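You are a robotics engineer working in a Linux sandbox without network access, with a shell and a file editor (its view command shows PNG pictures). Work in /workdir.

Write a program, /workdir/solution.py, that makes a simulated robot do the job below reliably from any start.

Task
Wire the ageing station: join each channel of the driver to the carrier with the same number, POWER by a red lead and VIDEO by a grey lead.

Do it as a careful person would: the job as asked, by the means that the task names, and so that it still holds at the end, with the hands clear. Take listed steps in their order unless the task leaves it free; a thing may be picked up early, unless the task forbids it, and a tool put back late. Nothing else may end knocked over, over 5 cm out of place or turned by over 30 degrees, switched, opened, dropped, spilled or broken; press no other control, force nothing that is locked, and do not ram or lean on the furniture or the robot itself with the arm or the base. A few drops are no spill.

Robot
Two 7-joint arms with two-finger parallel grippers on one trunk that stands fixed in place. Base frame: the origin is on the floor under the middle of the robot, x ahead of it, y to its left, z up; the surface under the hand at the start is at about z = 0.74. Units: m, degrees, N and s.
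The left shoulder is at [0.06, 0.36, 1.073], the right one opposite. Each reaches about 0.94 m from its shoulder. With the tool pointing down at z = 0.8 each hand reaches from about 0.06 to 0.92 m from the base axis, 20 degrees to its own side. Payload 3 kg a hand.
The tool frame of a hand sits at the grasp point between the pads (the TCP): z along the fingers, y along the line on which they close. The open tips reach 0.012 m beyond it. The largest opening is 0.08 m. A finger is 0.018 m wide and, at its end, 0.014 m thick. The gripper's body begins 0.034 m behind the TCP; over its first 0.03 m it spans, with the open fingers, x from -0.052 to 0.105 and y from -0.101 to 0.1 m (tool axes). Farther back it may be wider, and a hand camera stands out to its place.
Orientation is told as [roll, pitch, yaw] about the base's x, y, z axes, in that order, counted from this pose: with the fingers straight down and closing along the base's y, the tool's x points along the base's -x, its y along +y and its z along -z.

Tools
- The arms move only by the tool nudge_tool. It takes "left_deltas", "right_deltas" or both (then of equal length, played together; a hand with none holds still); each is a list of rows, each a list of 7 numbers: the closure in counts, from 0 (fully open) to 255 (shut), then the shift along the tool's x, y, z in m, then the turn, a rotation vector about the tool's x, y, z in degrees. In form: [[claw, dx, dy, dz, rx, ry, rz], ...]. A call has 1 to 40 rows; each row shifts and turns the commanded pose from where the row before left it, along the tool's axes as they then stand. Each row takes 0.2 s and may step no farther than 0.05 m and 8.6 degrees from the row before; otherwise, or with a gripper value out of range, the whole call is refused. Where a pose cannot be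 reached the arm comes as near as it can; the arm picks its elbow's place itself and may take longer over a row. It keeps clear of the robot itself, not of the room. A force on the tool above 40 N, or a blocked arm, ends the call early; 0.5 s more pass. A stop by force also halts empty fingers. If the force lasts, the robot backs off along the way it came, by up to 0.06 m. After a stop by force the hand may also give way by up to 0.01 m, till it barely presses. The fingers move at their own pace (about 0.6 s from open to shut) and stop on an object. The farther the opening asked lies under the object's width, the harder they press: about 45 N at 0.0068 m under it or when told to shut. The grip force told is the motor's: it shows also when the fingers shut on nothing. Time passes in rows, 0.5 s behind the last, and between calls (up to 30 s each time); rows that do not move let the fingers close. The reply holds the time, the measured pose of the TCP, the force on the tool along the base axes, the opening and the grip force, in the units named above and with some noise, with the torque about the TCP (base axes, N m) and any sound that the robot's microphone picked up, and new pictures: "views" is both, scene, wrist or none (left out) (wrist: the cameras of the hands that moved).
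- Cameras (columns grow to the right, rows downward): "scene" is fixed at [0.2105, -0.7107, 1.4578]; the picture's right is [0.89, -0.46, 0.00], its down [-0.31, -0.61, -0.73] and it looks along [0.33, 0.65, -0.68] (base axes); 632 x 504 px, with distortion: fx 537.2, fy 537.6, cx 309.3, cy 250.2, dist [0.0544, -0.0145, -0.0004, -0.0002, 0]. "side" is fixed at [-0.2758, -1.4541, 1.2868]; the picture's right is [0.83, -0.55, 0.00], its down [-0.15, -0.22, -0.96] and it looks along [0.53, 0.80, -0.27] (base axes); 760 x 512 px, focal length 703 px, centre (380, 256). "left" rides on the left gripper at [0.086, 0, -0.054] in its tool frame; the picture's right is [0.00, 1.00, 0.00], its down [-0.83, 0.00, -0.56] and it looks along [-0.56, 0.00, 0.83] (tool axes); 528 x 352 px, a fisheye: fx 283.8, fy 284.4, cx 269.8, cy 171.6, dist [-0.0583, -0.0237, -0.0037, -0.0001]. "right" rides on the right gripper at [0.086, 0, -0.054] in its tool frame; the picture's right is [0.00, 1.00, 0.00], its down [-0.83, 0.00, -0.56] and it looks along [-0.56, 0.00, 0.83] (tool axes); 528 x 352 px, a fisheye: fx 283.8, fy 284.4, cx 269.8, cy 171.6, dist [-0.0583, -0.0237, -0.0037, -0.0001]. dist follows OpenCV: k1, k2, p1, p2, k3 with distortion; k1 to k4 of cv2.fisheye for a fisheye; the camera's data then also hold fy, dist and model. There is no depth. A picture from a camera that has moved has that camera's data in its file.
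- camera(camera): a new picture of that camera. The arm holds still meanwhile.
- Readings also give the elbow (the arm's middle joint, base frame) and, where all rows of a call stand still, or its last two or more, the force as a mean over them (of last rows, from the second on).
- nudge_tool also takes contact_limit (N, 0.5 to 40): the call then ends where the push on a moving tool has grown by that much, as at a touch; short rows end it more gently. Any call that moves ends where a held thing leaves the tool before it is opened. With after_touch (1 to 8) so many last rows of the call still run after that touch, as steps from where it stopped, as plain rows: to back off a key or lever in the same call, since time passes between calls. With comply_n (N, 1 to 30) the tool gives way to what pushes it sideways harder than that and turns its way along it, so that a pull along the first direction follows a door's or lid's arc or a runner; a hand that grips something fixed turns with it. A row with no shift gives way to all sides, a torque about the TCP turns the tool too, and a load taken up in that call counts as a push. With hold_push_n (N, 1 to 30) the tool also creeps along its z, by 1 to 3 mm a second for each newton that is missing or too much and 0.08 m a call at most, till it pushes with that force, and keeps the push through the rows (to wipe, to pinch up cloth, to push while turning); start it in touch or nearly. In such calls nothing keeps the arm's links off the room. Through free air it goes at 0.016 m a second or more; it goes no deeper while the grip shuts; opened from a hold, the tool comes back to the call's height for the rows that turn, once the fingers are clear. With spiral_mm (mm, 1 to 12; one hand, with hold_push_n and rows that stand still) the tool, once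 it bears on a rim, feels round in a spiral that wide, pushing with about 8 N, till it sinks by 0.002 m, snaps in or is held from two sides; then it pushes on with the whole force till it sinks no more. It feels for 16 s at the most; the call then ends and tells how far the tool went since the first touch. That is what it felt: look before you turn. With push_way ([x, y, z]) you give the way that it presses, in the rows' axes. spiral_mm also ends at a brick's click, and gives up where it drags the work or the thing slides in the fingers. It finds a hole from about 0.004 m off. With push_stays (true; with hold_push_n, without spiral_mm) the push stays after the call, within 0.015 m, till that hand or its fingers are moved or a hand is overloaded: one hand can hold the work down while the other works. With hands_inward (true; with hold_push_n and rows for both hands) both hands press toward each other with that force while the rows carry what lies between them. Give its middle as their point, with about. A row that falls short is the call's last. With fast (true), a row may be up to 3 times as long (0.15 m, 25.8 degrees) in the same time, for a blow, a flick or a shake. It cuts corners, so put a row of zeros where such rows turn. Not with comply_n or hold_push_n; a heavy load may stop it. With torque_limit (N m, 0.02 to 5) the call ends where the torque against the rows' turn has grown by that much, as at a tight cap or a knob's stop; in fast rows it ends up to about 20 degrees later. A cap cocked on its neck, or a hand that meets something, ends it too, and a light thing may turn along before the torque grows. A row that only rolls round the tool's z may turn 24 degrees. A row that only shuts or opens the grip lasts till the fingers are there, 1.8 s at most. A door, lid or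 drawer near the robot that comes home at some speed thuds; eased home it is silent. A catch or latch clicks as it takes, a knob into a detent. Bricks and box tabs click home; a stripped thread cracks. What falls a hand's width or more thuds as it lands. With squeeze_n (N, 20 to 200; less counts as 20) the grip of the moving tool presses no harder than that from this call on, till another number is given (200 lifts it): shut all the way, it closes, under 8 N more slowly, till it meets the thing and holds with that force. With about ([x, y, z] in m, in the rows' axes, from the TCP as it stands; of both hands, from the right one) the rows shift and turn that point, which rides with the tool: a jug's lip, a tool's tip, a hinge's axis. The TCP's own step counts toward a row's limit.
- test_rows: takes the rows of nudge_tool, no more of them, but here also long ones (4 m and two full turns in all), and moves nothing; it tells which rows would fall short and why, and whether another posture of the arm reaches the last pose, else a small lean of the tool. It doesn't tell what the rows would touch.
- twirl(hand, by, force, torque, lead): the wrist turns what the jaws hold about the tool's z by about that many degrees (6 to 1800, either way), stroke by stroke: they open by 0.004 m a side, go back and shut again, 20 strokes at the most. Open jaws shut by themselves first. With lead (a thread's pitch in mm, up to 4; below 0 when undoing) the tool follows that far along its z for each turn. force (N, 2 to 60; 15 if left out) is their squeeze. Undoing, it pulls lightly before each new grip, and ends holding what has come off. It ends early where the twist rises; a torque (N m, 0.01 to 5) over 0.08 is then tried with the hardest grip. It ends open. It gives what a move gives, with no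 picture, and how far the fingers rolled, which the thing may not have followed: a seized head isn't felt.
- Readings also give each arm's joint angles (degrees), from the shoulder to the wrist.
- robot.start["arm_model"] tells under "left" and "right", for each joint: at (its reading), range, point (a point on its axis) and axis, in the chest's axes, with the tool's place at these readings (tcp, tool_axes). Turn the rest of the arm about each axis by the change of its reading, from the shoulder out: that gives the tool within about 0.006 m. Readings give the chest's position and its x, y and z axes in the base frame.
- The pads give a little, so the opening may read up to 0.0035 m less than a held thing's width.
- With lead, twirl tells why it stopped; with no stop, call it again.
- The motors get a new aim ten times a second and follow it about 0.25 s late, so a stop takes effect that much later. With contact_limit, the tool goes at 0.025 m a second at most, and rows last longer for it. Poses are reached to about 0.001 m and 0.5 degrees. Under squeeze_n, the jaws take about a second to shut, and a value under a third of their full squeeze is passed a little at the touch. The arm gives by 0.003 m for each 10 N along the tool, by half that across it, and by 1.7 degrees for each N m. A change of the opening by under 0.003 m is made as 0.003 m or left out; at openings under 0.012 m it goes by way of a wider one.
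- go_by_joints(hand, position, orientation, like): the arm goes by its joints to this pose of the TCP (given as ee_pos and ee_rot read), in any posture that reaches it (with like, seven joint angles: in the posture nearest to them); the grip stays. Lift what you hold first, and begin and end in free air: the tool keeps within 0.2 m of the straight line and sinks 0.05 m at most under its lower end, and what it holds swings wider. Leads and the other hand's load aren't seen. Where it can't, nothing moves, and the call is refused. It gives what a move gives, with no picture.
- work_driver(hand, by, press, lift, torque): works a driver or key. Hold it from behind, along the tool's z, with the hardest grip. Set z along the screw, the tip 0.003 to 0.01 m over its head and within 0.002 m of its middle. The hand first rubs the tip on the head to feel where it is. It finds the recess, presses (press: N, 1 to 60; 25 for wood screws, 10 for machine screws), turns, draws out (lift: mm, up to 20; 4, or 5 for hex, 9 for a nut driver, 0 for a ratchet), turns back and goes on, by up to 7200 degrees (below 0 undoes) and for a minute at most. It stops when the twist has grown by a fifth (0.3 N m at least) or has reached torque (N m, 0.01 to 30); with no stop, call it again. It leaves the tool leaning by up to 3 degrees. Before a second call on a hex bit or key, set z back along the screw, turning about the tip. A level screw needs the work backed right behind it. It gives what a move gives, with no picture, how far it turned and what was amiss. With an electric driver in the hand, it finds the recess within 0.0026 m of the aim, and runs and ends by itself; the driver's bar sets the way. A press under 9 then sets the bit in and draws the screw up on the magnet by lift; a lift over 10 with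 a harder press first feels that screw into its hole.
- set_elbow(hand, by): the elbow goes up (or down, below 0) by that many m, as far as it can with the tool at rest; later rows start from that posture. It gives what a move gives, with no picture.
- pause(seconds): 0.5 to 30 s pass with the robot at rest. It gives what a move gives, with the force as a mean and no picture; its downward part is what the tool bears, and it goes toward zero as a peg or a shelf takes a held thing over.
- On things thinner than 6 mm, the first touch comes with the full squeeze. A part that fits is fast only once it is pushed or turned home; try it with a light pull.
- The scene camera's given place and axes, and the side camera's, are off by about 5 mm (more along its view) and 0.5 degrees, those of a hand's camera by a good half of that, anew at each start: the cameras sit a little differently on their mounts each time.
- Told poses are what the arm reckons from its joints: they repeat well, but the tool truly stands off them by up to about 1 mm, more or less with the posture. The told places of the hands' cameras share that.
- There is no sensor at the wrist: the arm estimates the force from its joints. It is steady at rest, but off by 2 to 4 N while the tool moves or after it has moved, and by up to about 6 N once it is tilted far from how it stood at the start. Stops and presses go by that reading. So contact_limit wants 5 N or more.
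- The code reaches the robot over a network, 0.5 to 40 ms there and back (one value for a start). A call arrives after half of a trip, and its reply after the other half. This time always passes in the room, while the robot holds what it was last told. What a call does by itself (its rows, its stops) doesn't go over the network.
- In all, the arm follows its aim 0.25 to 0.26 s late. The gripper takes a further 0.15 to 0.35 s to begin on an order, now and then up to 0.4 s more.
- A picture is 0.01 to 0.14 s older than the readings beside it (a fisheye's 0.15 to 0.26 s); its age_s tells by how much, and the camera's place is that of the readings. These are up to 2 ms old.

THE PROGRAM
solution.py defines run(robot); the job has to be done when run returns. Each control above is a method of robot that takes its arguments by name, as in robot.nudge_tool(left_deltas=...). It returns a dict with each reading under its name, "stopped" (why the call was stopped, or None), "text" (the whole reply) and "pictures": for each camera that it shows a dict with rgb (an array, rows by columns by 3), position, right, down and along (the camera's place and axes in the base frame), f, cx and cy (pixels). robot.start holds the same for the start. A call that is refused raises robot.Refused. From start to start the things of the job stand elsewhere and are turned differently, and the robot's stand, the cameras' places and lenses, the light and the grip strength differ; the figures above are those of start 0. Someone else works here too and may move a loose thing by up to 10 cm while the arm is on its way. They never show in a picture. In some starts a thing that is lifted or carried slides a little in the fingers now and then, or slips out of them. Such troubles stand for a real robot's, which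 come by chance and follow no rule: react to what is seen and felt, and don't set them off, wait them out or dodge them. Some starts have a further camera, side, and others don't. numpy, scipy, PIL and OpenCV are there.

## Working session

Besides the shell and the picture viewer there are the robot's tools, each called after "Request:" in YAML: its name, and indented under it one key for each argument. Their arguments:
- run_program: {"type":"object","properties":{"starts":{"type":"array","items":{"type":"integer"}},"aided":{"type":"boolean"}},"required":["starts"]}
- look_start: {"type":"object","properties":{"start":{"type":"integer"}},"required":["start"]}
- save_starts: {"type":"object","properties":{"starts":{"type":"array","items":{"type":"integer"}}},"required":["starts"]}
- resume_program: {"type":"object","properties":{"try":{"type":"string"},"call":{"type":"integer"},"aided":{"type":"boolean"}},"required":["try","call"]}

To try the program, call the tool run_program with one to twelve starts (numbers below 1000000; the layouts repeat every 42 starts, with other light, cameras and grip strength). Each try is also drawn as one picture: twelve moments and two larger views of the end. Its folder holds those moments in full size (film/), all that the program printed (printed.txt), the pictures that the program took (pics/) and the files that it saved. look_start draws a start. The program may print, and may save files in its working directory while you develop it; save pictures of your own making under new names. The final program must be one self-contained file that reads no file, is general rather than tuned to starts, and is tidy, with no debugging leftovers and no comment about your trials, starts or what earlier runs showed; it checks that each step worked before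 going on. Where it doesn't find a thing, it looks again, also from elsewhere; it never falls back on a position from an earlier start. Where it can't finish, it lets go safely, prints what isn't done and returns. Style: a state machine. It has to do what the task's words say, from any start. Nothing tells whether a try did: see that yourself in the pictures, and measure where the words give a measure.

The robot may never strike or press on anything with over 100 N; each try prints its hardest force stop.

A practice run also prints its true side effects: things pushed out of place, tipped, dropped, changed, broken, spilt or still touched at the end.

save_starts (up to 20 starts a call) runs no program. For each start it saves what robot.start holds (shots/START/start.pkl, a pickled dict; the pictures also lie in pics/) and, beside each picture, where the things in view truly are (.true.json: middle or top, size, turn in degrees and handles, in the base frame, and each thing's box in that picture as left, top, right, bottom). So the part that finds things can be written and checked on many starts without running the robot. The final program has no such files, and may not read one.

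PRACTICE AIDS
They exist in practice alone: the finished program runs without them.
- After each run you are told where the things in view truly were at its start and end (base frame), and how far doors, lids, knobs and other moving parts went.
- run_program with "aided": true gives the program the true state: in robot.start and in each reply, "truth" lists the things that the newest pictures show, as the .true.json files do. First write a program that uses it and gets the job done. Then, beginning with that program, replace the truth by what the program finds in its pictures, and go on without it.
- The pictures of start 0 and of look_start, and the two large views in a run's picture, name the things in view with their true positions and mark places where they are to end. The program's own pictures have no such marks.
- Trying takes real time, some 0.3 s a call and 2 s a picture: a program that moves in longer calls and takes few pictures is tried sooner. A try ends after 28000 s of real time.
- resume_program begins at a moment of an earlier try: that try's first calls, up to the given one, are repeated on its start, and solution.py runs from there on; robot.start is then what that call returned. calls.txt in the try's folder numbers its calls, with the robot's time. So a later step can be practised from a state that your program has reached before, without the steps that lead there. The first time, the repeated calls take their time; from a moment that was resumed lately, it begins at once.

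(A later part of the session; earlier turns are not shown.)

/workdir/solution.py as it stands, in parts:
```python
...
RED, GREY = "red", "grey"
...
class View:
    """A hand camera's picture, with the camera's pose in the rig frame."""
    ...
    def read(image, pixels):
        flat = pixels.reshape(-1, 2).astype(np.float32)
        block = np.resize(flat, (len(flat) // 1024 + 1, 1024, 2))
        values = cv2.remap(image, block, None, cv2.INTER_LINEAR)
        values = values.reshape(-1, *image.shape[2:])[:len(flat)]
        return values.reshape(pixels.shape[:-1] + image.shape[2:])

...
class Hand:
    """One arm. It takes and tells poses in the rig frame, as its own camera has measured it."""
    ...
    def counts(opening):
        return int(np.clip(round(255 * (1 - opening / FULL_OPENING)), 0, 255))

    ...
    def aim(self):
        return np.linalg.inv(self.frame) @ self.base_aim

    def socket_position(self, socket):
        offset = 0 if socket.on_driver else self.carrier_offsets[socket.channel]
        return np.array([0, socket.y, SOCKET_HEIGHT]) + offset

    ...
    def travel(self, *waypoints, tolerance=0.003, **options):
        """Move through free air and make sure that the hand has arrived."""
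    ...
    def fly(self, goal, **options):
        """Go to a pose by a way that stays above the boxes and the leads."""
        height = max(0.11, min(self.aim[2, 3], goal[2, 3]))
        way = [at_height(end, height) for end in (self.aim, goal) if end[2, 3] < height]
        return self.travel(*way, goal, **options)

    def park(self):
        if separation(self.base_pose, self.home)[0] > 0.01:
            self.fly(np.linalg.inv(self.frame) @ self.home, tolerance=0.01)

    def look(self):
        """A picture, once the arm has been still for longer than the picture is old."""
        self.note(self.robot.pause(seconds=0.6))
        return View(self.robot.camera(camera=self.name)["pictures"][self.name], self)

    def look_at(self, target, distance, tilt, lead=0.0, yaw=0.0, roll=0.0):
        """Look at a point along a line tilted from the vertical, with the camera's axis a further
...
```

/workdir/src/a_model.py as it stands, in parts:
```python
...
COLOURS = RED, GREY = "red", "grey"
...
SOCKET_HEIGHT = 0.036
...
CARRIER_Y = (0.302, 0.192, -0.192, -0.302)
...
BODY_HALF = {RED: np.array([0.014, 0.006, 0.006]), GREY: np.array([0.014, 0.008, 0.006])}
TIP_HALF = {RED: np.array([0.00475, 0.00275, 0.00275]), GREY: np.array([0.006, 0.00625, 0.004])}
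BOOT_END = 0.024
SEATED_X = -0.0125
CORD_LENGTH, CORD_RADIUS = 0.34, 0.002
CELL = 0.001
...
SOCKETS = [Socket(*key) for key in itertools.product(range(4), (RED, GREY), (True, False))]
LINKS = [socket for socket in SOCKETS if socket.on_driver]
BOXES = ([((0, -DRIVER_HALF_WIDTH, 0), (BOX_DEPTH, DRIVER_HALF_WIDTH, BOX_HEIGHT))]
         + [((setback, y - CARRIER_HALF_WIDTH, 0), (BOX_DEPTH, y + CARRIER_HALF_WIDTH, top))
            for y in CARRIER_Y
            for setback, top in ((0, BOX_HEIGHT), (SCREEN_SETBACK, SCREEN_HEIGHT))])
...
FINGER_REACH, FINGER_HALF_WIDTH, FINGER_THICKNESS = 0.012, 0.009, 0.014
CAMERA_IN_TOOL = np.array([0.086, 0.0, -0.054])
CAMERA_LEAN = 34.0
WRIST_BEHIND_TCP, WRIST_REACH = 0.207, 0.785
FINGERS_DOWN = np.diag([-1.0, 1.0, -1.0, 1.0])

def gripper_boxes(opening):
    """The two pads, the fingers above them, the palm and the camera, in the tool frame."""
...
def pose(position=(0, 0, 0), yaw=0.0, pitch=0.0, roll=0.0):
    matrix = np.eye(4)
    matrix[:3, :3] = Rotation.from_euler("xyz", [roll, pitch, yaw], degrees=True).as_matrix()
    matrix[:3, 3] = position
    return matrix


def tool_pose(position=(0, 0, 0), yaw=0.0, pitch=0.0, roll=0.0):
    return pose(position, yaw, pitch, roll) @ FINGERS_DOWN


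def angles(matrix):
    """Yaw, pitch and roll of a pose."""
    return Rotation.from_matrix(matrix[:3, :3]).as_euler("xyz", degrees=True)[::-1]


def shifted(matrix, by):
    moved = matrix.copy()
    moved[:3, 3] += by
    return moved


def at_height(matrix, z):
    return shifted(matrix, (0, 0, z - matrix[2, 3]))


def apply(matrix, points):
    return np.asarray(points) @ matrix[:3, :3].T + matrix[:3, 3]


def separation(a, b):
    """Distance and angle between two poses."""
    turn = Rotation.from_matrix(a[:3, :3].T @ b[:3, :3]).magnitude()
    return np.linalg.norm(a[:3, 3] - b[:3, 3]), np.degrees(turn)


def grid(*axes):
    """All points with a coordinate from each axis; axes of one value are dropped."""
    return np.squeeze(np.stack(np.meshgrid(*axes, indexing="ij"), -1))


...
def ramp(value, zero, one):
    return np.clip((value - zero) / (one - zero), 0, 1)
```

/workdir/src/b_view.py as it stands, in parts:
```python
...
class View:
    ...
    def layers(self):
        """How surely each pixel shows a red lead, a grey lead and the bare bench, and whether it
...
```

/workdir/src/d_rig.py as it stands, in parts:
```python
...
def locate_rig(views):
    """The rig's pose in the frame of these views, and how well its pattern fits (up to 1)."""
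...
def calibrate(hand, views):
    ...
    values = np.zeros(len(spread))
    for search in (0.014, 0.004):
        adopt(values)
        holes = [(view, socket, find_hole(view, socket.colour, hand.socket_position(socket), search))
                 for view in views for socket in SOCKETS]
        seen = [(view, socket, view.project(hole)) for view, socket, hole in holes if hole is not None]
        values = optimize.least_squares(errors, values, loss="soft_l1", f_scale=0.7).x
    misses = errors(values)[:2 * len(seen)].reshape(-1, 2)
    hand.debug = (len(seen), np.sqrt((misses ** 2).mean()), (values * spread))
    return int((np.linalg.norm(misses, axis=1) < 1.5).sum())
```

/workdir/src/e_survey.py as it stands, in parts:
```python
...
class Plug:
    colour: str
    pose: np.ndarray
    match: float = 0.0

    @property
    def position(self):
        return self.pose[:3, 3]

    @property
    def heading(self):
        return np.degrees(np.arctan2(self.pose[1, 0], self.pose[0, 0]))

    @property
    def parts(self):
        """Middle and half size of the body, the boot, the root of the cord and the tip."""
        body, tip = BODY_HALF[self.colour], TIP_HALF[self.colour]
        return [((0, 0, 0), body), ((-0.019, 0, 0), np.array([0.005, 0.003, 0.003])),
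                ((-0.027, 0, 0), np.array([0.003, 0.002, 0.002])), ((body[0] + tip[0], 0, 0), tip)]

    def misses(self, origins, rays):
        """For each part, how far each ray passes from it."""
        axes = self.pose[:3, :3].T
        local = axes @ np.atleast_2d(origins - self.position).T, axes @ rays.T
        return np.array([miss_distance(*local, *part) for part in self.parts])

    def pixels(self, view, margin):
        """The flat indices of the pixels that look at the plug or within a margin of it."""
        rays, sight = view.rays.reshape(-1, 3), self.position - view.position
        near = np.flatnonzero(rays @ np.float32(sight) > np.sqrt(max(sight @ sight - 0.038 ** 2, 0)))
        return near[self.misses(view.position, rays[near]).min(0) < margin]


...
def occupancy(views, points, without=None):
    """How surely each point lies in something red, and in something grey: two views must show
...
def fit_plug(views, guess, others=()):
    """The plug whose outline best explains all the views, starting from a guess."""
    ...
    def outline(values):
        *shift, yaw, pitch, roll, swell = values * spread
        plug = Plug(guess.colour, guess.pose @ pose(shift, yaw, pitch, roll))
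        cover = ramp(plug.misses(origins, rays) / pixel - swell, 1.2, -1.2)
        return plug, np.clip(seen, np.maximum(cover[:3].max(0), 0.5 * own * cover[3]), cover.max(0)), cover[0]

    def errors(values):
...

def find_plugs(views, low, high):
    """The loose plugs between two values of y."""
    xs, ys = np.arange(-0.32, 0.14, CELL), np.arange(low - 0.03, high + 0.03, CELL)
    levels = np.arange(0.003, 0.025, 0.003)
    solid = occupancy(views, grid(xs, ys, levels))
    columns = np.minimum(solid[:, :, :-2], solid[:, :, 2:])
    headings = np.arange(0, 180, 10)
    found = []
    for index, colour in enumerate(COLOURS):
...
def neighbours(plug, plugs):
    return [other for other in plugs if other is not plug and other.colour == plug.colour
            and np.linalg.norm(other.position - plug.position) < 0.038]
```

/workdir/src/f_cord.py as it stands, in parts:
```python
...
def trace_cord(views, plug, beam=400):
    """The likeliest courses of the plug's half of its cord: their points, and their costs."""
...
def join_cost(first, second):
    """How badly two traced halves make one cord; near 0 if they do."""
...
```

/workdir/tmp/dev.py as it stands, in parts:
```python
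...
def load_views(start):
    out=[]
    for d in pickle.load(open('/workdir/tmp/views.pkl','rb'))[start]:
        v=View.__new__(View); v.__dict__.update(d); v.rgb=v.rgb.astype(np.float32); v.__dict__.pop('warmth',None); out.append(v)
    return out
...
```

View /workdir/tmp/m.png

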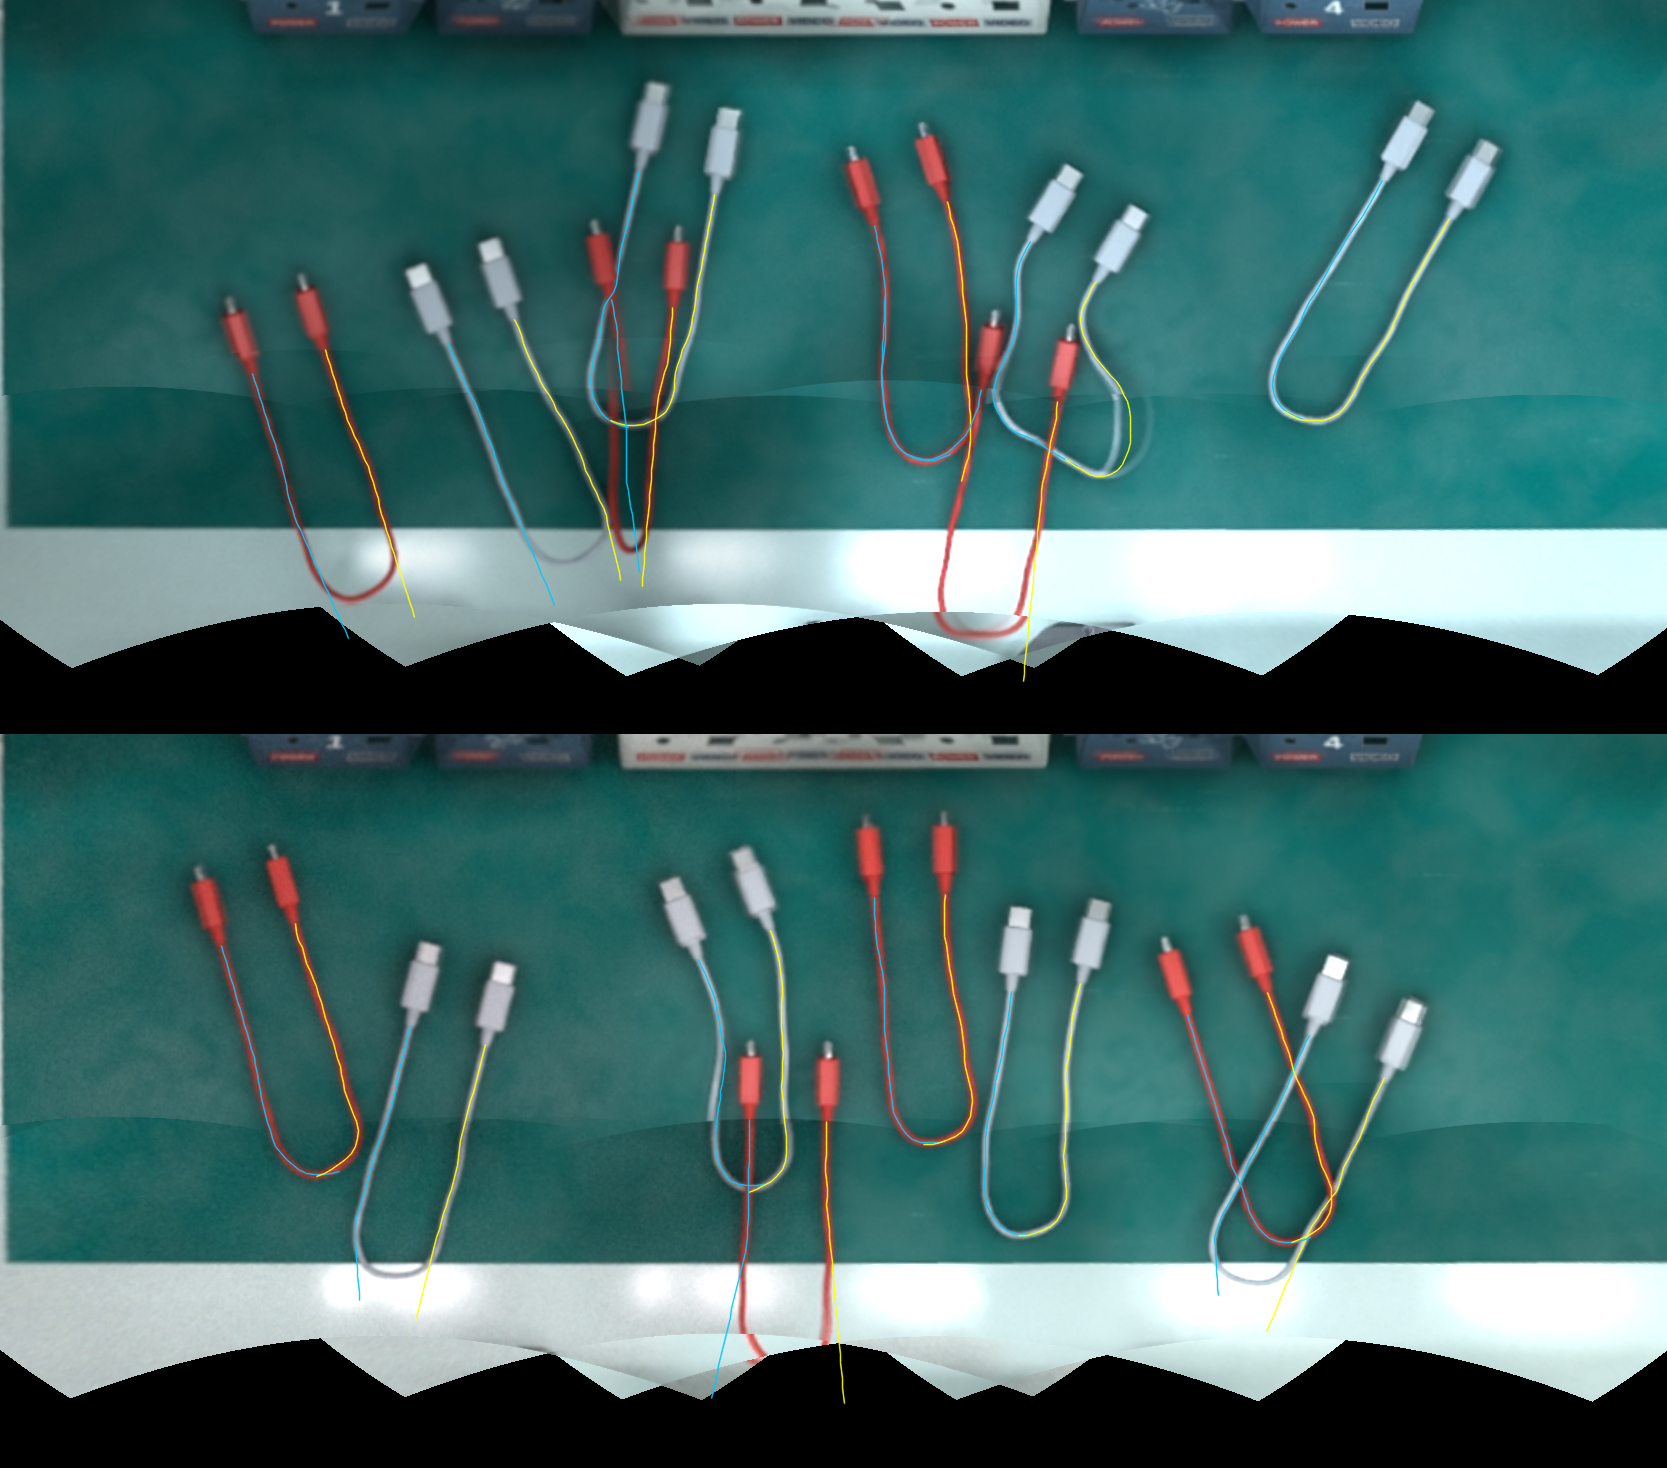

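```bash
cd /workdir; sed -i 's/CORD_LENGTH, CORD_RADIUS = 0.34, 0.002/CORD_LENGTH, CORD_RADIUS = 0.33, 0.002/' src/a_model.py
python3 - <<'E'
p='/workdir/src/e_survey.py'
s=open(p).read()
s=s.replace('''    match: float = 0.0

    @property
    def position''','''    match: float = 0.0
    socket: Socket = None
    cord: tuple = None

    @classmethod
    def seated_in(cls, socket):
        return cls(socket.colour, pose((SEATED_X, socket.y, SOCKET_HEIGHT)), socket=socket)

    def settled(self):
        """The same plug, laid flat on the bench if it is seen to be nearly so."""
        _, pitch, _ = angles(self.pose)
        height = BODY_HALF[self.colour][2]
        flat = self.position[2] < height + 0.0019 and abs(pitch) < 6
        place = (*self.position[:2], height) if flat else self.position - (0, 0, 0.0007)
        return Plug(self.colour, pose(place, self.heading, 0 if flat else pitch), self.match)

    @property
    def position''')
open(p,'w').write(s)
p='/workdir/src/f_cord.py'
s=open(p).read()
s+='''

def pair_up(ends, cost):
    """The cheapest way to join these ends two by two: its cost, and the pairs."""
    if len(ends) < 2:
        return 15.0 * len(ends), []
    first, *rest = ends
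    total, pairs = pair_up(rest, cost)
    best = total + 15.0, pairs
    for other in rest:
        if cost(first, other) < 30:
            total, pairs = pair_up([end for end in rest if end is not other], cost)
            if total + cost(first, other) < best[0]:
                best = total + cost(first, other), [(first, other), *pairs]
    return best
'''
open(p,'w').write(s)
E
cat > src/g_grasp.py <<'E'


# ---------------------------------------------------------------- planning a grasp

class Relief:
    """The heights of the rigid things and of the loose leads around a plug, without that plug."""

    CELL = 0.002

    def __init__(self, views, target, loose, seated):
        self.corner = np.array([-0.34, target.position[1] - 0.17])
        xs, ys = (start + self.CELL * np.arange(n) for start, n in zip(self.corner, (260, 170)))
        levels = np.arange(0.066, -0.013, -0.003)
        solid = occupancy(views, grid(xs, ys, levels), without=target).max(-1) > 0.5
        begun = np.logical_or.accumulate(solid, -1)
        run = begun & ~np.logical_or.accumulate(begun & ~solid, -1)
        middle = (run @ levels) / np.maximum(run.sum(-1), 1)
        self.leads = np.where(run[..., levels > 0].any(-1),
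                              np.maximum(middle, CORD_RADIUS) + CORD_RADIUS, 0)
        self.rigid = np.zeros_like(self.leads)
        ground = grid(xs, ys, [0])
        for low, high in BOXES:
            inside = np.all((ground > np.subtract(low, 0.003)) & (ground < np.add(high, 0.003)), -1)
            self.rigid[inside] = np.maximum(self.rigid[inside], high[2] + 0.001)
        for plug in [*loose, *map(Plug.seated_in, seated)]:
            heights = self.rigid if plug.socket else self.leads
            local = apply(np.linalg.inv(plug.pose), ground + (0, 0, plug.position[2]))
            for centre, half in plug.parts:
                inside = np.all(abs(local - centre)[..., :2] < half[:2] + 0.001, -1)
                heights[inside] = np.maximum(heights[inside], plug.position[2] + half[2])

    def depth(self, heights, points):
        """How deep each point lies under the surface."""
        cells = np.rint((points[..., :2] - self.corner) / self.CELL).astype(int)
        rows, columns = np.moveaxis(np.clip(cells, 0, np.subtract(heights.shape, 1)), -1, 0)
        return heights[rows, columns] - points[..., 2]

    def clutter(self, points):
        """A cost of about 1 for each point that lies well inside a lead."""
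        return ramp(self.depth(self.leads, points), -0.0005, 0.0035).sum(-1)


@functools.lru_cache(maxsize=None)
def underside(opening, width):
    """Points under the gripper, and on the way of its fingertips as they close on this width."""
    def span(low, high, step):
        return np.linspace(low, high, round((high - low) / step) + 1)

    tips = grid(span(-FINGER_HALF_WIDTH, FINGER_HALF_WIDTH, 0.003),
                span(width / 2 + 0.003, opening / 2 + FINGER_THICKNESS, 0.002), [FINGER_REACH])
    rest = [grid(span(low[0], high[0], 0.008), span(low[1], high[1], 0.006), [high[2]])
            for low, high in [*gripper_boxes(opening)[2:], CAMERA_BOX]]
    return np.vstack([points.reshape(-1, 3) for points in (tips, tips * (1, -1, 1), *rest)])


@dataclass
class Grasp:
    tool: np.ndarray
    opening: float
    cost: float


def options(**choices):
    """All combinations of the choices, each a {value: cost}, from the cheapest on."""
    combinations = itertools.product(*(choice.items() for choice in choices.values()))
    priced = [(sum(cost for _, cost in chosen), dict(zip(choices, (value for value, _ in chosen))))
              for chosen in combinations]
    return sorted(priced, key=lambda option: option[0])


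def both_ways(costs):
    return {sign * value: cost for value, cost in costs.items() for sign in (1, -1)}


PLUG_GRASPS = options(lift=({0.002: 0, 0.0035: 0.3, 0.005: 0.8, 0.0065: 2}),
                      along={-0.002: 0, -0.006: 0.6, 0.0: 0.4, -0.009: 2},
                      aside=both_ways({0: 0, 0.0025: 0.6}), gap={0.005: 0, 0.0025: 0.5},
                      yaw=both_ways({0: 0, 8: 0.5, 16: 1.2, 26: 2.5}),
                      pitch={0: 0, -7: 0.5, -14: 1.1, -21: 2, 8: 1},
                      roll=both_ways({0: 0, 3: 0.6, 6: 1.4, 9: 2.8}))
CORD_GRASPS = options(lift={0.0003: 0}, along={0: 0},
                      aside=both_ways({0: 0, 0.002: 0.5}), gap={0.006: 0, 0.003: 0.5},
                      yaw=both_ways({0: 0, 20: 0.8, 40: 2}),
                      pitch={0: 0, -8: 0.8, -15: 2}, roll=both_ways({0: 0, 4: 1}))


def plan_grasp(relief, place, half, grasps, reachable, limit=40.0):
    """The cheapest of these grasps of a thing with this pose and these half sizes, or None."""
    heading = angles(place)[0]
    bottom = pose(place[:3, 3] - (0, 0, half[2]), heading)
    best = None
    for cost, option in grasps:
        if cost >= (best.cost if best else limit):
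            break
        lift, along, aside, gap, yaw, pitch, roll = option.values()
        if abs(aside) > gap - 0.002:
            continue
        slant = np.radians(abs(yaw))
        opening = round(2 * (half[1] / np.cos(slant) + FINGER_HALF_WIDTH * np.tan(slant) + gap), 3)
        tool = bottom @ tool_pose((along, aside, lift), yaw, pitch, roll) @ pose((0, 0, -FINGER_REACH))
        points = apply(tool, underside(opening, 2 * half[1]))
        if relief.depth(relief.rigid, points).max() > 0:
            continue
        cost += relief.clutter(points)
        if cost < (best.cost if best else limit) and reachable(tool):
            best = Grasp(tool, opening, cost)
    return best


def as_held(tool, plug):
    """The plug's pose in the tool frame, once the pads have centred and squared it."""
    local = np.linalg.inv(tool @ FINGERS_DOWN) @ plug.pose
    pitch = -np.degrees(np.arctan2(local[2, 0], local[0, 0]))
    return FINGERS_DOWN @ pose(local[:3, 3] * (1, 0, 1), pitch=pitch)


def plan_plug_grasp(relief, hand, plug):
    def reachable(tool):
        return hand.spare_reach(tool) > 0 and hand.spare_reach(goal @ np.linalg.inv(as_held(tool, plug))) > 0


# ---------------------------------------------------------------- planning the order

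def loop_of(link):
    """Where the cord will lie, about, once this link is wired."""
    half_span = abs(link.y - link.mate.y) / 2
    depth = np.sqrt(max(2 * (CORD_LENGTH / np.pi) ** 2 - half_span ** 2, 0))
    turn = np.linspace(0, np.pi, 40)
    return np.column_stack([SEATED_X - BOOT_END - depth * np.sin(turn),
                            (link.y + link.mate.y) / 2 + half_span * np.cos(turn)])


def burial(plug, link):
    """The cost of this link's cord lying on or around a plug that is still loose."""
    loop = loop_of(link)
    distance = np.linalg.norm(loop - plug.position[:2], axis=1).min()
    enclosed = cv2.pointPolygonTest(np.float32([*loop, (0, loop[-1, 1]), (0, loop[0, 1])]),
                                    tuple(plug.position[:2]), False) > 0
    return 6 * ramp(distance, 0.05, 0.02) + 2 * enclosed


def first_move(lead, link):
    """The cost of wiring the link with this lead, the plug to begin with and its socket. The left
    plug goes to the left socket, so that the cord isn't twisted."""
    leftward = sum(plug.pose[:3, 1] for plug in lead) + (0, 0.5, 0)
    plugs = sorted(lead, key=lambda plug: plug.position @ leftward)
    moves = list(zip(plugs, sorted((link, link.mate), key=lambda socket: socket.y)))
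    ways = []
    for side, (plug, socket), (partner, mate) in ((1, *moves), (-1, *moves[::-1])):
        first, second = (np.linalg.norm(p.position[:2] - (-0.04, s.y)) for p, s in ((plug, socket), (partner, mate)))
        crossing = ramp(side * (socket.y - partner.position[1]), -0.025, 0.01)
        ways.append(((first / 0.1) ** 2 + 0.4 * (second / 0.1) ** 2 + 2 * crossing, plug, socket))
    return min(ways, key=lambda way: way[0])


def squeeze(link, wired):
    """The cost of working next to seated plugs, mostly of working between two."""
    return (0, 0.2, 4)[sum(abs(other.y - link.y) < 0.035 for other in wired)]


def plan_order(leads, wired):
    """For each lead and link that could come next, the cost of finishing the job that way."""
    move = {(lead, link): first_move(lead, link)[0]
            for lead in leads for link in LINKS if link.colour == lead[0].colour}
    buried = {(lead, link): sum(burial(plug, link) for plug in lead) for lead in leads for link in LINKS}

    def outlook(leads, wired):
        return {(lead, link): move[lead, link] + squeeze(link, wired)
                + sum(buried[lead, other] for other in wired) + rest(leads - {lead}, wired | {link})
                for lead, link in move if lead in leads and link not in wired}

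    @functools.lru_cache(maxsize=None)
    def rest(leads, wired):
        return min(outlook(leads, wired).values(), default=0)

    return outlook(frozenset(leads), frozenset(wired))
E
python3 - <<'E'
p='/workdir/src/g_grasp.py'
s=open(p).read()
a=s.index('def plan_plug_grasp'); b=s.index('# ---------------------------------------------------------------- planning the order')
s=s[:a]+'''def plan_plug_grasp(relief, hand, plug, socket):
    """A grasp with which the hand can also bring the plug home. Cords across the plug add to its cost."""
    def reachable(tool):
        home = Plug.seated_in(socket).pose @ np.linalg.inv(as_held(tool, plug))
        tips = apply(home, grid([-FINGER_HALF_WIDTH, FINGER_HALF_WIDTH], [0], [0, FINGER_REACH]))
        return min(hand.spare_reach(tool), hand.spare_reach(home)) > 0 and tips[..., 0].max() < -0.002

    half = BODY_HALF[plug.colour]
    grasp = plan_grasp(relief, plug.pose, half, PLUG_GRASPS, reachable)
    if grasp:
        above = grid(np.arange(-0.02, 0.021, 0.002), [-half[1] - 0.004, 0, half[1] + 0.004], [half[2] + 0.002])
        grasp.cost += 0.7 * relief.clutter(apply(plug.pose, above).reshape(-1, 3))
    return grasp


def free_spot(relief, colour, near, avoid=0.0):
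    """A pose close to `near` where a plug would lie clear of the boxes, the leads and the edge."""
    steps = np.arange(-0.1, 0.101, 0.01)
    spots = grid(np.arange(-0.19, -0.069, 0.01), near[1] + steps, [0]).reshape(-1, 3)
    around = grid(np.arange(-0.028, 0.029, 0.004), np.arange(-0.032, 0.033, 0.004), [0.001]).reshape(-1, 3)
    distance = np.linalg.norm(spots - near, axis=1)
    cost = relief.clutter(spots[:, None] + around) + 120 * distance + 100 * (distance < avoid)
    cost += 100 * (abs(spots[:, 1]) > max(CARRIER_Y) + 0.08)
    return pose(spots[cost.argmin()] + (0, 0, BODY_HALF[colour][2]))


def plan_cord_grasp(relief, hand, plug):
    """A grasp of the plug's own cord, as close to the plug as there is room."""
    path, best = plug.cord[0][0], None
    for index in range(1, 22, 2):
        way = path[index - 1] - path[index + 1]
        place = pose(path[index], np.degrees(np.arctan2(way[1], way[0])))
        farther = 0.35 * index
        grasp = plan_grasp(relief, place, np.full(3, CORD_RADIUS), CORD_GRASPS,
                           lambda tool: hand.spare_reach(tool) > 0, (best.cost if best else 40) - farther)
        if grasp:
            best = Grasp(grasp.tool, grasp.opening, grasp.cost + farther)
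    return best


'''+s[b:]
open(p,'w').write(s)
p='/workdir/src/a_model.py'
s=open(p).read()
s=s.replace('CAMERA_LEAN = 34.0\n','CAMERA_LEAN = 34.0\nCAMERA_BOX = (0.075, -0.016, -0.07), (0.1, 0.016, -0.047)\n')
open(p,'w').write(s)
p='/workdir/src/d_rig.py'
s=open(p).read()
s=s.replace("    hand.debug = (len(seen), np.sqrt((misses ** 2).mean()), (values * spread))\n","")
open(p,'w').write(s)
E
cat > src/h_job.py <<'E'


# ---------------------------------------------------------------- the job

# Views of the sockets: y, tilt of the line of sight, lead of the camera's axis, yaw and roll.
SOCKET_VIEWS = ((0.30, 54, 4, 0, 0), (0.25, 50, -11, 0, 0), (0.19, 52, 2, -25, 0), (0.19, 52, 2, 25, 0),
                (0.12, 50, 4, 0, 18), (0.12, 50, 4, 0, -18), (0.05, 54, 4, 0, 0), (-0.03, 54, 4, 0, 0))
CARRY_HEIGHT = 0.062
GOOD_GRASP = 9.0
TRIES_PER_PLUG, TRIES_IN_ALL = 10, 70


class Wiring:
    """The state machine. Each state is a method that does one step and returns the next state."""

    def __init__(self, robot):
        self.robot = robot
        self.hands = [Hand(robot, "left"), Hand(robot, "right")]
        self.hand = self.hands[0]
        self.seated = set()
        self.loose = []
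        self.partner_places = {}
        self.views, self.surveyed = [], (0, 0)
        self.plug = self.socket = self.grasp = self.held = self.relief = None
        self.tries = self.all_tries = self.pushes = self.pulls = self.overviews = 0

    def run(self):
        state = self.locate
        while state:
            state = state()

    def use(self, hand):
        for other in self.hands:
            if other is not hand:
                other.park()
        self.hand = hand

    # ------------------------------------------------------------ looking

    def locate(self):
        views = [View(self.robot.start["pictures"][hand.name], hand) for hand in self.hands]
        rig, score = locate_rig(views)
        for hand in self.hands:
            hand.frame = hand.frame @ rig
        return self.calibrate

    def calibrate(self):
        for hand in self.hands:
            self.use(hand)
            views = [hand.look_at(np.array([0, hand.side * y, SOCKET_HEIGHT]), 0.14, *how)
                     for y, *how in SOCKET_VIEWS]
            calibrate(hand, [view for view in views if view])
        return self.overview

    def look_down(self, y):
        return self.hand.look_at(np.array([-0.125, y, 0]), 0.29, 1, 13)

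    def look_across(self, y):
        return self.hand.look_at(np.array([-0.1, y, 0]), 0.3, 42, 3)

    def overview(self):
        """Look at the whole bench, each hand at its own side."""
        self.overviews += 1
        views = []
        for hand in sorted(self.hands, key=lambda hand: hand is not self.hand):
            self.use(hand)
            views += [self.look_down(hand.side * y) for y in (0.06, 0.22, 0.38)]
            views += [self.look_across(hand.side * y) for y in (0.32, 0.12)]
        self.take_in(views, -0.5, 0.5)
        self.surveyed = (0, 0)
        return self.choose

    def survey(self):
        """Look at the chosen plug and its surroundings from three sides."""
        y = self.plug.position[1]
        side = np.sign(self.hand.aim[1, 3] - y)
        views = [self.look_down(y + 0.13 * side), self.look_across(y), self.look_down(y - 0.13 * side)]
        self.take_in(views, y - 0.2, y + 0.2)
        self.surveyed = (y - 0.06, y + 0.06)
        return self.choose

    def take_in(self, views, low, high):
        self.views = [view for view in views if view]
        found = find_plugs(self.views, low, high)
        for plug in found:
            plug.cord = trace_cord(self.views, plug)
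        self.loose = found + [
            old for old in self.loose if not low + 0.03 < old.position[1] < high - 0.03
            and all(new.colour != old.colour or separation(new.pose, old.pose)[0] > 0.03 for new in found)]

    # ------------------------------------------------------------ choosing

    def leads(self):
        """The pairs of plugs that share a cord; a seated plug comes first in its pair."""
        @functools.lru_cache(maxsize=None)
        def cost(first, second):
            if second.socket:
                return np.inf
            if first.socket:
                apart = np.linalg.norm(second.position - self.partner_places.get(first.socket, first.position))
            else:
                apart = max(np.linalg.norm(second.position - first.position) - 0.05, 0)
            return min(join_cost(first.cord, second.cord), 14) + min(apart / 0.02, 10)

        ends = [Plug.seated_in(socket) for socket in self.seated if socket.mate not in self.seated]
        for plug in ends:
            plug.cord = trace_cord(self.views, plug)
        return [pair for colour in COLOURS
                for pair in pair_up([plug for plug in ends + self.loose if plug.colour == colour], cost)[1]]

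    def is_surveyed(self, plug):
        return self.surveyed[0] < plug.position[1] < self.surveyed[1]

    def choose(self):
        if len(self.seated) == len(SOCKETS):
            return self.finish
        self.tries, self.all_tries = self.tries + 1, self.all_tries + 0.5
        if self.tries > 2 * TRIES_PER_PLUG or self.all_tries > TRIES_IN_ALL:
            return self.finish
        if len(self.loose) + len(self.seated) != len(SOCKETS) and not self.overviews:
            return self.overview
        leads = self.leads()
        begun = [lead for lead in leads if lead[0].socket]
        if begun:
            self.socket, self.plug = begun[0][0].socket.mate, begun[0][1]
        else:
            outlook = plan_order(leads, [link for link in LINKS if {link, link.mate} & self.seated])
            if not outlook:
                return self.overview
            lead, link = min(outlook, key=lambda job: outlook[job] - self.is_surveyed(first_move(*job)[1]))
            _, self.plug, self.socket = first_move(lead, link)
            self.partner_places[self.socket] = lead[lead[0] is self.plug].position
        places = [tool_pose(place) for place in (self.plug.position, (0, self.socket.y, SOCKET_HEIGHT))]
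        self.use(max(self.hands, key=lambda hand: min(map(hand.spare_reach, places))
                     + 0.03 * (hand is self.hand)))
        return self.approach if self.is_surveyed(self.plug) else self.survey

    # ------------------------------------------------------------ picking up

    def plan(self):
        others = [plug for plug in self.loose if separation(plug.pose, self.plug.pose)[0] > 0.007]
        self.relief = Relief(self.views, self.plug, others, self.seated)
        self.grasp = plan_plug_grasp(self.relief, self.hand, self.plug.settled(), self.socket)
        return self.grasp and self.grasp.cost < GOOD_GRASP + 4 * self.pulls

    def hover(self):
        return self.hand.fly(shifted(self.grasp.tool, (0, 0, 0.06)), opening=self.grasp.opening)

    def approach(self):
        """Go above the plug, and see from there whether it still lies as it did."""
        self.surveyed = (0, 0)
        if self.plan():
            self.hover()
            view = self.hand.look()
        else:
            view = self.hand.look_at(self.plug.position, 0.17, 30, 12)
        close = neighbours(self.plug, self.loose)
        if match_in(view, self.plug) < 0.6:
            return self.choose
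        self.views.append(view)
        self.plug = fit_plug(self.views, self.plug, close)
        return self.pick if self.plan() else self.pull_free

    def take(self, width):
        """Go down and close the fingers. Tells whether they hold something of this width."""
        hand, tool = self.hand, self.grasp.tool
        hand.travel(shifted(tool, (0, 0, 0.06)), opening=self.grasp.opening)
        hand.move(shifted(tool, (0, 0, 0.025)), step=0.02)
        if hand.move(tool, step=0.005, contact_limit=9) or hand.pose[2, 3] < tool[2, 3] + 0.001:
            hand.move(rest=2, opening=0)
            if -0.0022 < hand.opening - width < 0.0003:
                return True
            hand.move(rest=2, opening=self.grasp.opening)
        hand.travel(shifted(tool, (0, 0, 0.07)))
        return False

    def pick(self):
        if not self.take(2 * BODY_HALF[self.plug.colour][1]):
            return self.choose
        self.held = as_held(self.hand.pose, self.plug.settled())
        self.hand.look()
        self.pushes = 0
        return self.carry

    def pull_free(self):
        """Draw a plug that can't be gripped where it lies to a free spot, by its own cord."""
        self.pulls += 1
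        self.plug.cord = trace_cord(self.views, self.plug)
        self.grasp = plan_cord_grasp(self.relief, self.hand, self.plug)
        if self.grasp and self.hover() and self.take(2 * CORD_RADIUS):
            hand = self.hand
            spot = free_spot(self.relief, self.plug.colour, self.plug.position, avoid=0.025)
            turn = np.clip(-self.plug.heading, -45, 45)
            goal = spot @ pose(yaw=self.plug.heading + turn) @ np.linalg.inv(self.plug.settled().pose) @ hand.aim
            goal = at_height(goal, hand.aim[2, 3])
            hand.move(*(shifted(end, (0, 0, 0.008)) for end in (hand.aim, goal)), shifted(goal, (0, 0, 0.003)),
                      step=0.01, turn=4, contact_limit=10)
            self.let_go()
        return self.choose

    def let_go(self):
        self.hand.move(rest=2, opening=max(self.hand.opening + 0.007, 0.014))
        self.hand.travel(shifted(self.hand.aim, (0, 0, 0.06)), step=0.015)

    # ------------------------------------------------------------ plugging in

    def tool_for(self, x, z=None):
        """The tool's pose that holds the plug square to its socket, this far from home."""
        place = self.hand.socket_position(self.socket) + (SEATED_X + x, 0, 0)
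        return (pose(place) if z is None else at_height(pose(place), z)) @ np.linalg.inv(self.held)

    def holds_plug(self):
        return self.hand.opening > 2 * BODY_HALF[self.plug.colour][1] - 0.003

    def carry(self):
        hand = self.hand
        ahead = self.tool_for(-0.045, CARRY_HEIGHT)
        lifted = at_height(hand.aim, ahead[2, 3])
        clear = shifted(lifted, (min(ahead[0, 3] - lifted[0, 3], 0), 0, 0))
        arrived = hand.move(lifted, clear, ahead, self.tool_for(-0.035), step=0.01, turn=4, contact_limit=10)
        if not self.holds_plug():
            self.let_go()
            return self.choose
        if not arrived:
            return self.put_down
        hand.look()
        return self.insert

    def depth(self):
        """How far the held plug still is from home, below 0."""
        return (self.hand.pose @ self.held)[0, 3] - self.hand.socket_position(self.socket)[0] - SEATED_X

    def insert(self):
        hand = self.hand
        self.pushes += 1
        rim = -2 * TIP_HALF[self.plug.colour][0]
        hand.travel(self.tool_for(rim - 0.006), step=0.006)
        idle = hand.force
        for x in np.arange(rim + 0.003, 0.022, 0.002):
            hand.move(self.tool_for(x), step=0.002)
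            push = (idle - hand.force)[0]
            if hand.snapped:
                return self.release
            if push > 33 or push > 12 and self.depth() < rim + 0.003 or not self.holds_plug():
                break
        hand.look()
        hand.move(self.tool_for(-0.035), step=0.004)
        hand.look()
        return self.put_down

    def release(self):
        hand = self.hand
        self.seated.add(self.socket)
        self.loose = [plug for plug in self.loose if separation(plug.pose, self.plug.pose)[0] > 0.007]
        self.tries = self.pulls = self.overviews = 0
        hand.move(hand.pose, rest=1)
        beside = [np.sign(other.y - self.socket.y) for other in self.seated
                  if 0 < abs(other.y - self.socket.y) < 0.035]
        hand.move(rest=2, opening=hand.opening + (0.009, 0.006, 0.0042)[len(beside)])
        away = shifted(hand.aim, (0, -0.001 * sum(beside), 0))
        hand.travel(away, shifted(away, (0, 0, 0.05)), step=0.01)
        return self.choose

    def put_down(self):
        spot = free_spot(self.relief, self.plug.colour, self.plug.position)
        tool = shifted(spot, (0, 0, 0.002)) @ np.linalg.inv(self.held)
        self.hand.move(at_height(tool, self.hand.aim[2, 3]), tool, step=0.01, turn=4, contact_limit=8)
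        self.let_go()
        return self.choose

    # ------------------------------------------------------------ ending

    def finish(self):
        for hand in self.hands:
            hand.park()
        for socket in SOCKETS:
            if socket not in self.seated:
                print(f"Not done: no plug in {socket}.")


def run(robot):
    Wiring(robot).run()
E
python3 - <<'E'
p='/workdir/src/e_survey.py'
s=open(p).read()
s=s.replace('''def find_plugs(''','''def match_in(view, plug):
    """The share of the plug's outline in which this view shows a lead."""
    _, _, bench, telling = view.layers.reshape(-1, 4)[plug.pixels(view, 0)].sum(0)
    return 1 - bench / (telling + 1)


def find_plugs(''')
open(p,'w').write(s)
E
cat > src/z_dev.py <<'E'


import json, time, pickle
def _plain(o):
    if isinstance(o, dict): return {k: _plain(v) for k, v in o.items() if k != 'rgb'}
    if isinstance(o, (list, tuple)): return [_plain(v) for v in o]
    if isinstance(o, np.ndarray): return o.tolist()
    if isinstance(o, np.generic): return o.item()
    return o
NOTES = []
def note(*a): NOTES.append(' '.join(map(str, a)))
def pl(p): return '%s(%d,%d,%.1f y%d p%d r%d m%.2f)' % (p.colour[0], *(p.position * 1000), *angles(p.pose), p.match)
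def ps(m): return '(%.1f,%.1f,%.1f y%.1f p%.1f r%.1f)' % (*(m[:3, 3] * 1000), *angles(m))
def sk(s): return ('D' if s.on_driver else 'C') + str(s.channel + 1) + s.colour[0]
class Recorder:
    def __init__(self, robot):
        self._r = robot; self.start = robot.start; self.Refused = robot.Refused
        self.log = [('start', {}, _plain(robot.start))]; self.time = 0
    def __getattr__(self, name):
        def call(**k):
            o = getattr(self._r, name)(**k)
            self.log.append((name, _plain(k), {a: b for a, b in _plain(o).items() if a != 'text'} | {'text': ' '.join(l for l in o['text'].split('\n') if 'heard' in l or 'spiral' in l or 'felt' in l)}))
            self.time = o.get('time', self.time)
            if o.get('stopped'): note('     STOP', len(self.log) - 1, o['stopped'])
            if 'heard' in o['text'] and 'snap' not in o['text']: note('     HEARD', len(self.log) - 1, self.log[-1][2]['text'])
            return o
        return call
HOOK = None
def run(robot):
    np.set_printoptions(precision=4, suppress=True, linewidth=200)
    rec = Recorder(robot)
    w = Wiring(rec); state = w.locate; counts = {}
    try:
        while state:
            n0, t0, name = len(rec.log), time.process_time(), state.__name__
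            if HOOK: HOOK(w, name, n0)
            counts[name] = counts.get(name, 0) + 1
            state = state()
            h = w.hand; info = ''
            if name in ('overview', 'survey'): info = '%d+%d ' % (len(w.loose), len(w.seated)) + ' '.join(pl(p) for p in sorted(w.loose, key=lambda p: -p.position[1]) if name == 'overview' or abs(p.position[1] - np.mean(w.surveyed)) < 0.2)
            if name == 'choose' and w.plug: info = '%s %s -> %s' % (h.name, pl(w.plug), sk(w.socket))
            if name in ('approach', 'pull_free'): info = pl(w.plug) + (' grasp %s o%.0f c%.1f' % (ps(w.grasp.tool @ FINGERS_DOWN), w.grasp.opening * 1000, w.grasp.cost) if w.grasp else ' no grasp')
            if name in ('pick', 'align') and w.held is not None: info = 'w%.1f held %s' % (h.opening * 1000, ps(FINGERS_DOWN @ w.held))
            if name in ('insert', 'feel'):
                R = [r for r in rec.log[n0:] if r[0] == 'nudge_tool']
                info = 'F ' + ' '.join('%.0f' % -r[2][h.name + '_wrist_force'][0] for r in R) + ' depth %.1f dev %s' % (w.depth() * 1000, ((h.pose - h.aim)[1:3, 3] * 1000).round(1))
            note('%d-%d t%.0f cpu%.0f %s: %s' % (n0, len(rec.log) - 1, rec.time, time.process_time() - t0, name, info))
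    finally:
        print('seated', len(w.seated), {k: v for k, v in counts.items() if k not in ('locate', 'calibrate', 'choose', 'release', 'finish')})
        if not hasattr(type(robot), 'replay'):
            json.dump(rec.log, open('log.json', 'w'))
            open('notes.txt', 'w').write('\n'.join(NOTES) + '\n')
E
cat > build.sh <<'E'
cat src/[a-z]_*.py > solution.py
E
sh build.sh
cat > tmp/s.py <<'E'
exec(open('/workdir/src/../tmp/dev.py').read()); exec(open('/workdir/src/z_dev.py').read())
class H:
    def spare_reach(s,t): return 1
for st in (3,25):
    vs=load_views(st)
    pls=find_plugs(vs,-0.48,0.48)
    for p in pls: p.cord=trace_cord(vs,p)
    cost=functools.lru_cache(None)(lambda a,b:min(join_cost(a.cord,b.cord),14)+min(max(np.linalg.norm(a.position-b.position)-0.05,0)/0.02,10))
    leads=[q for c in COLOURS for q in pair_up([p for p in pls if p.colour==c],cost)[1]]
    wired=[];t=time.time()
    while leads:
        o=plan_order(leads,wired); lead,link=min(o,key=o.get); c,p,s=first_move(lead,link)
        print('%.1f'%o[lead,link],pl(p),sk(s),'%.1f'%c,end=' ');leads.remove(lead);wired.append(link)
        v4=sorted(vs,key=lambda v:abs(v.position[1]-p.position[1]))[:6]
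        t=time.time();R=Relief(v4,p,[q for q in pls if q is not p],[]);t1=time.time()
        g=plan_plug_grasp(R,H(),p.settled(),s); print(g and (ps(g.tool@FINGERS_DOWN),g.opening,round(float(g.cost),1)),'%.1f %.1f'%(t1-t,time.time()-t1))
        if not g or g.cost>9:
            g=plan_cord_grasp(R,H(),p); print('   cord',g and (ps(g.tool@FINGERS_DOWN),g.opening,g.cost),ps(free_spot(R,p.colour,p.position,0.025)))
E
python3 tmp/s.py
```

```text
51.3 r(-71,168,6.4 y-26 p-1 r-1 m0.79) C2r 0.7 ('(-73.0,169.3,14.0 y-27.0 p0.0 r0.0)', np.float64(0.022), 0.0) 1.1 0.0
50.6 g(-100,15,6.7 y-32 p-2 r-6 m0.80) D2g 1.0 ('(-102.3,16.5,14.0 y-32.7 p0.0 r0.0)', np.float64(0.026), 0.0) 1.0 0.0
39.4 r(-88,-35,6.6 y13 p-1 r0 m0.79) D3r 0.7 ('(-90.1,-35.7,14.0 y13.9 p0.0 r0.0)', np.float64(0.022), 0.1) 1.1 0.0
38.6 g(-118,-176,6.9 y5 p-2 r1 m0.75) C3g 1.3 ('(-120.6,-177.0,14.0 y5.6 p0.0 r0.0)', np.float64(0.026), 0.0) 1.1 0.0
23.7 g(-114,243,7.1 y-18 p-1 r-6 m0.77) C1g 1.9 ('(-121.5,251.6,18.3 y-44.9 p-7.0 r-9.0)', np.float64(0.037), 36.6) 1.0 2.4
   cord ('(-151.4,255.1,16.3 y-15.9 p0.0 r0.0)', np.float64(0.01), np.float64(1.5499999999999998)) (-90.0,274.0,6.0 y0.0 p0.0 r0.0)
17.1 r(-77,-273,6.4 y2 p-1 r0 m0.79) C4r 1.1 ('(-79.0,-273.4,14.0 y2.3 p0.0 r0.0)', np.float64(0.022), 0.0) 1.2 0.0
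9.8 r(-64,396,7.3 y30 p-1 r0 m0.81) C1r 5.1 ('(-67.8,394.7,13.9 y30.9 p-7.0 r0.0)', np.float64(0.022), 0.5) 1.1 0.0
4.5 g(-54,-364,7.0 y21 p-1 r-2 m0.76) C4g 3.4 ('(-56.6,-365.4,14.0 y21.2 p0.0 r0.0)', np.float64(0.026), 0.0) 1.3 0.0
53.0 g(-131,-152,7.1 y15 p-1 r-1 m0.76) C3g 1.8 ('(-133.6,-152.8,14.0 y15.3 p0.0 r0.0)', np.float64(0.026), 0.0) 1.2 0.0
51.2 r(-54,-40,7.1 y10 p-1 r1 m0.79) D3r 0.4 ('(-56.5,-40.4,14.0 y10.5 p0.0 r0.0)', np.float64(0.022), 0.0) 1.1 0.0
40.6 r(-106,-272,6.4 y27 p-1 r0 m0.80) C4r 1.7 ('(-108.1,-273.2,14.0 y27.2 p0.0 r0.0)', np.float64(0.022), 0.0) 1.1 0.0
36.4 g(-98,31,7.4 y27 p-2 r9 m0.80) D2g 1.0 ('(-100.1,30.5,14.0 y27.7 p0.0 r0.0)', np.float64(0.026), 0.0) 1.0 0.0
35.2 r(-109,178,6.7 y-19 p-1 r-1 m0.79) C2r 1.2 ('(-110.9,179.0,14.0 y-19.7 p0.0 r0.0)', np.float64(0.022), 0.1) 0.9 0.0
19.9 g(-118,269,7.3 y13 p-2 r-1 m0.79) C1g 1.7 ('(-120.8,268.7,14.0 y13.2 p0.0 r0.0)', np.float64(0.026), 0.0) 0.9 0.0
12.9 r(53,426,6.3 y-178 p0 r-6 m0.76) C1r 7.3 ('(55.5,427.3,16.9 y-178.7 p0.0 r6.0)', np.float64(0.022), 2.2) 0.9 0.1
5.4 g(-105,-385,7.2 y8 p-2 r-3 m0.71) C4g 5.2 ('(-107.0,-385.4,14.0 y8.9 p0.0 r0.0)', np.float64(0.026), 0.0) 0.9 0.0
```

```bash
cd /workdir; python3 - <<'E'
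p='/workdir/src/e_survey.py'
s=open(p).read()
s=s.replace('''        return plug, np.clip(seen, np.maximum(cover[:3].max(0), 0.5 * own * cover[3]), cover.max(0)), cover[0]
''','''        plastic, metal = cover[:3].max(0), cover[3] * (guess.colour == GREY)
        return plug, np.clip(seen, np.maximum(plastic, metal / 2), np.maximum(plastic, metal)), cover[0]
''')
s=s.replace("((-0.027, 0, 0), np.array([0.003, 0.002, 0.002]))","((-0.028, 0, 0), np.array([0.004, 0.0017, 0.0017]))")
open(p,'w').write(s)
E
sh build.sh
```

```text
(no output)
```

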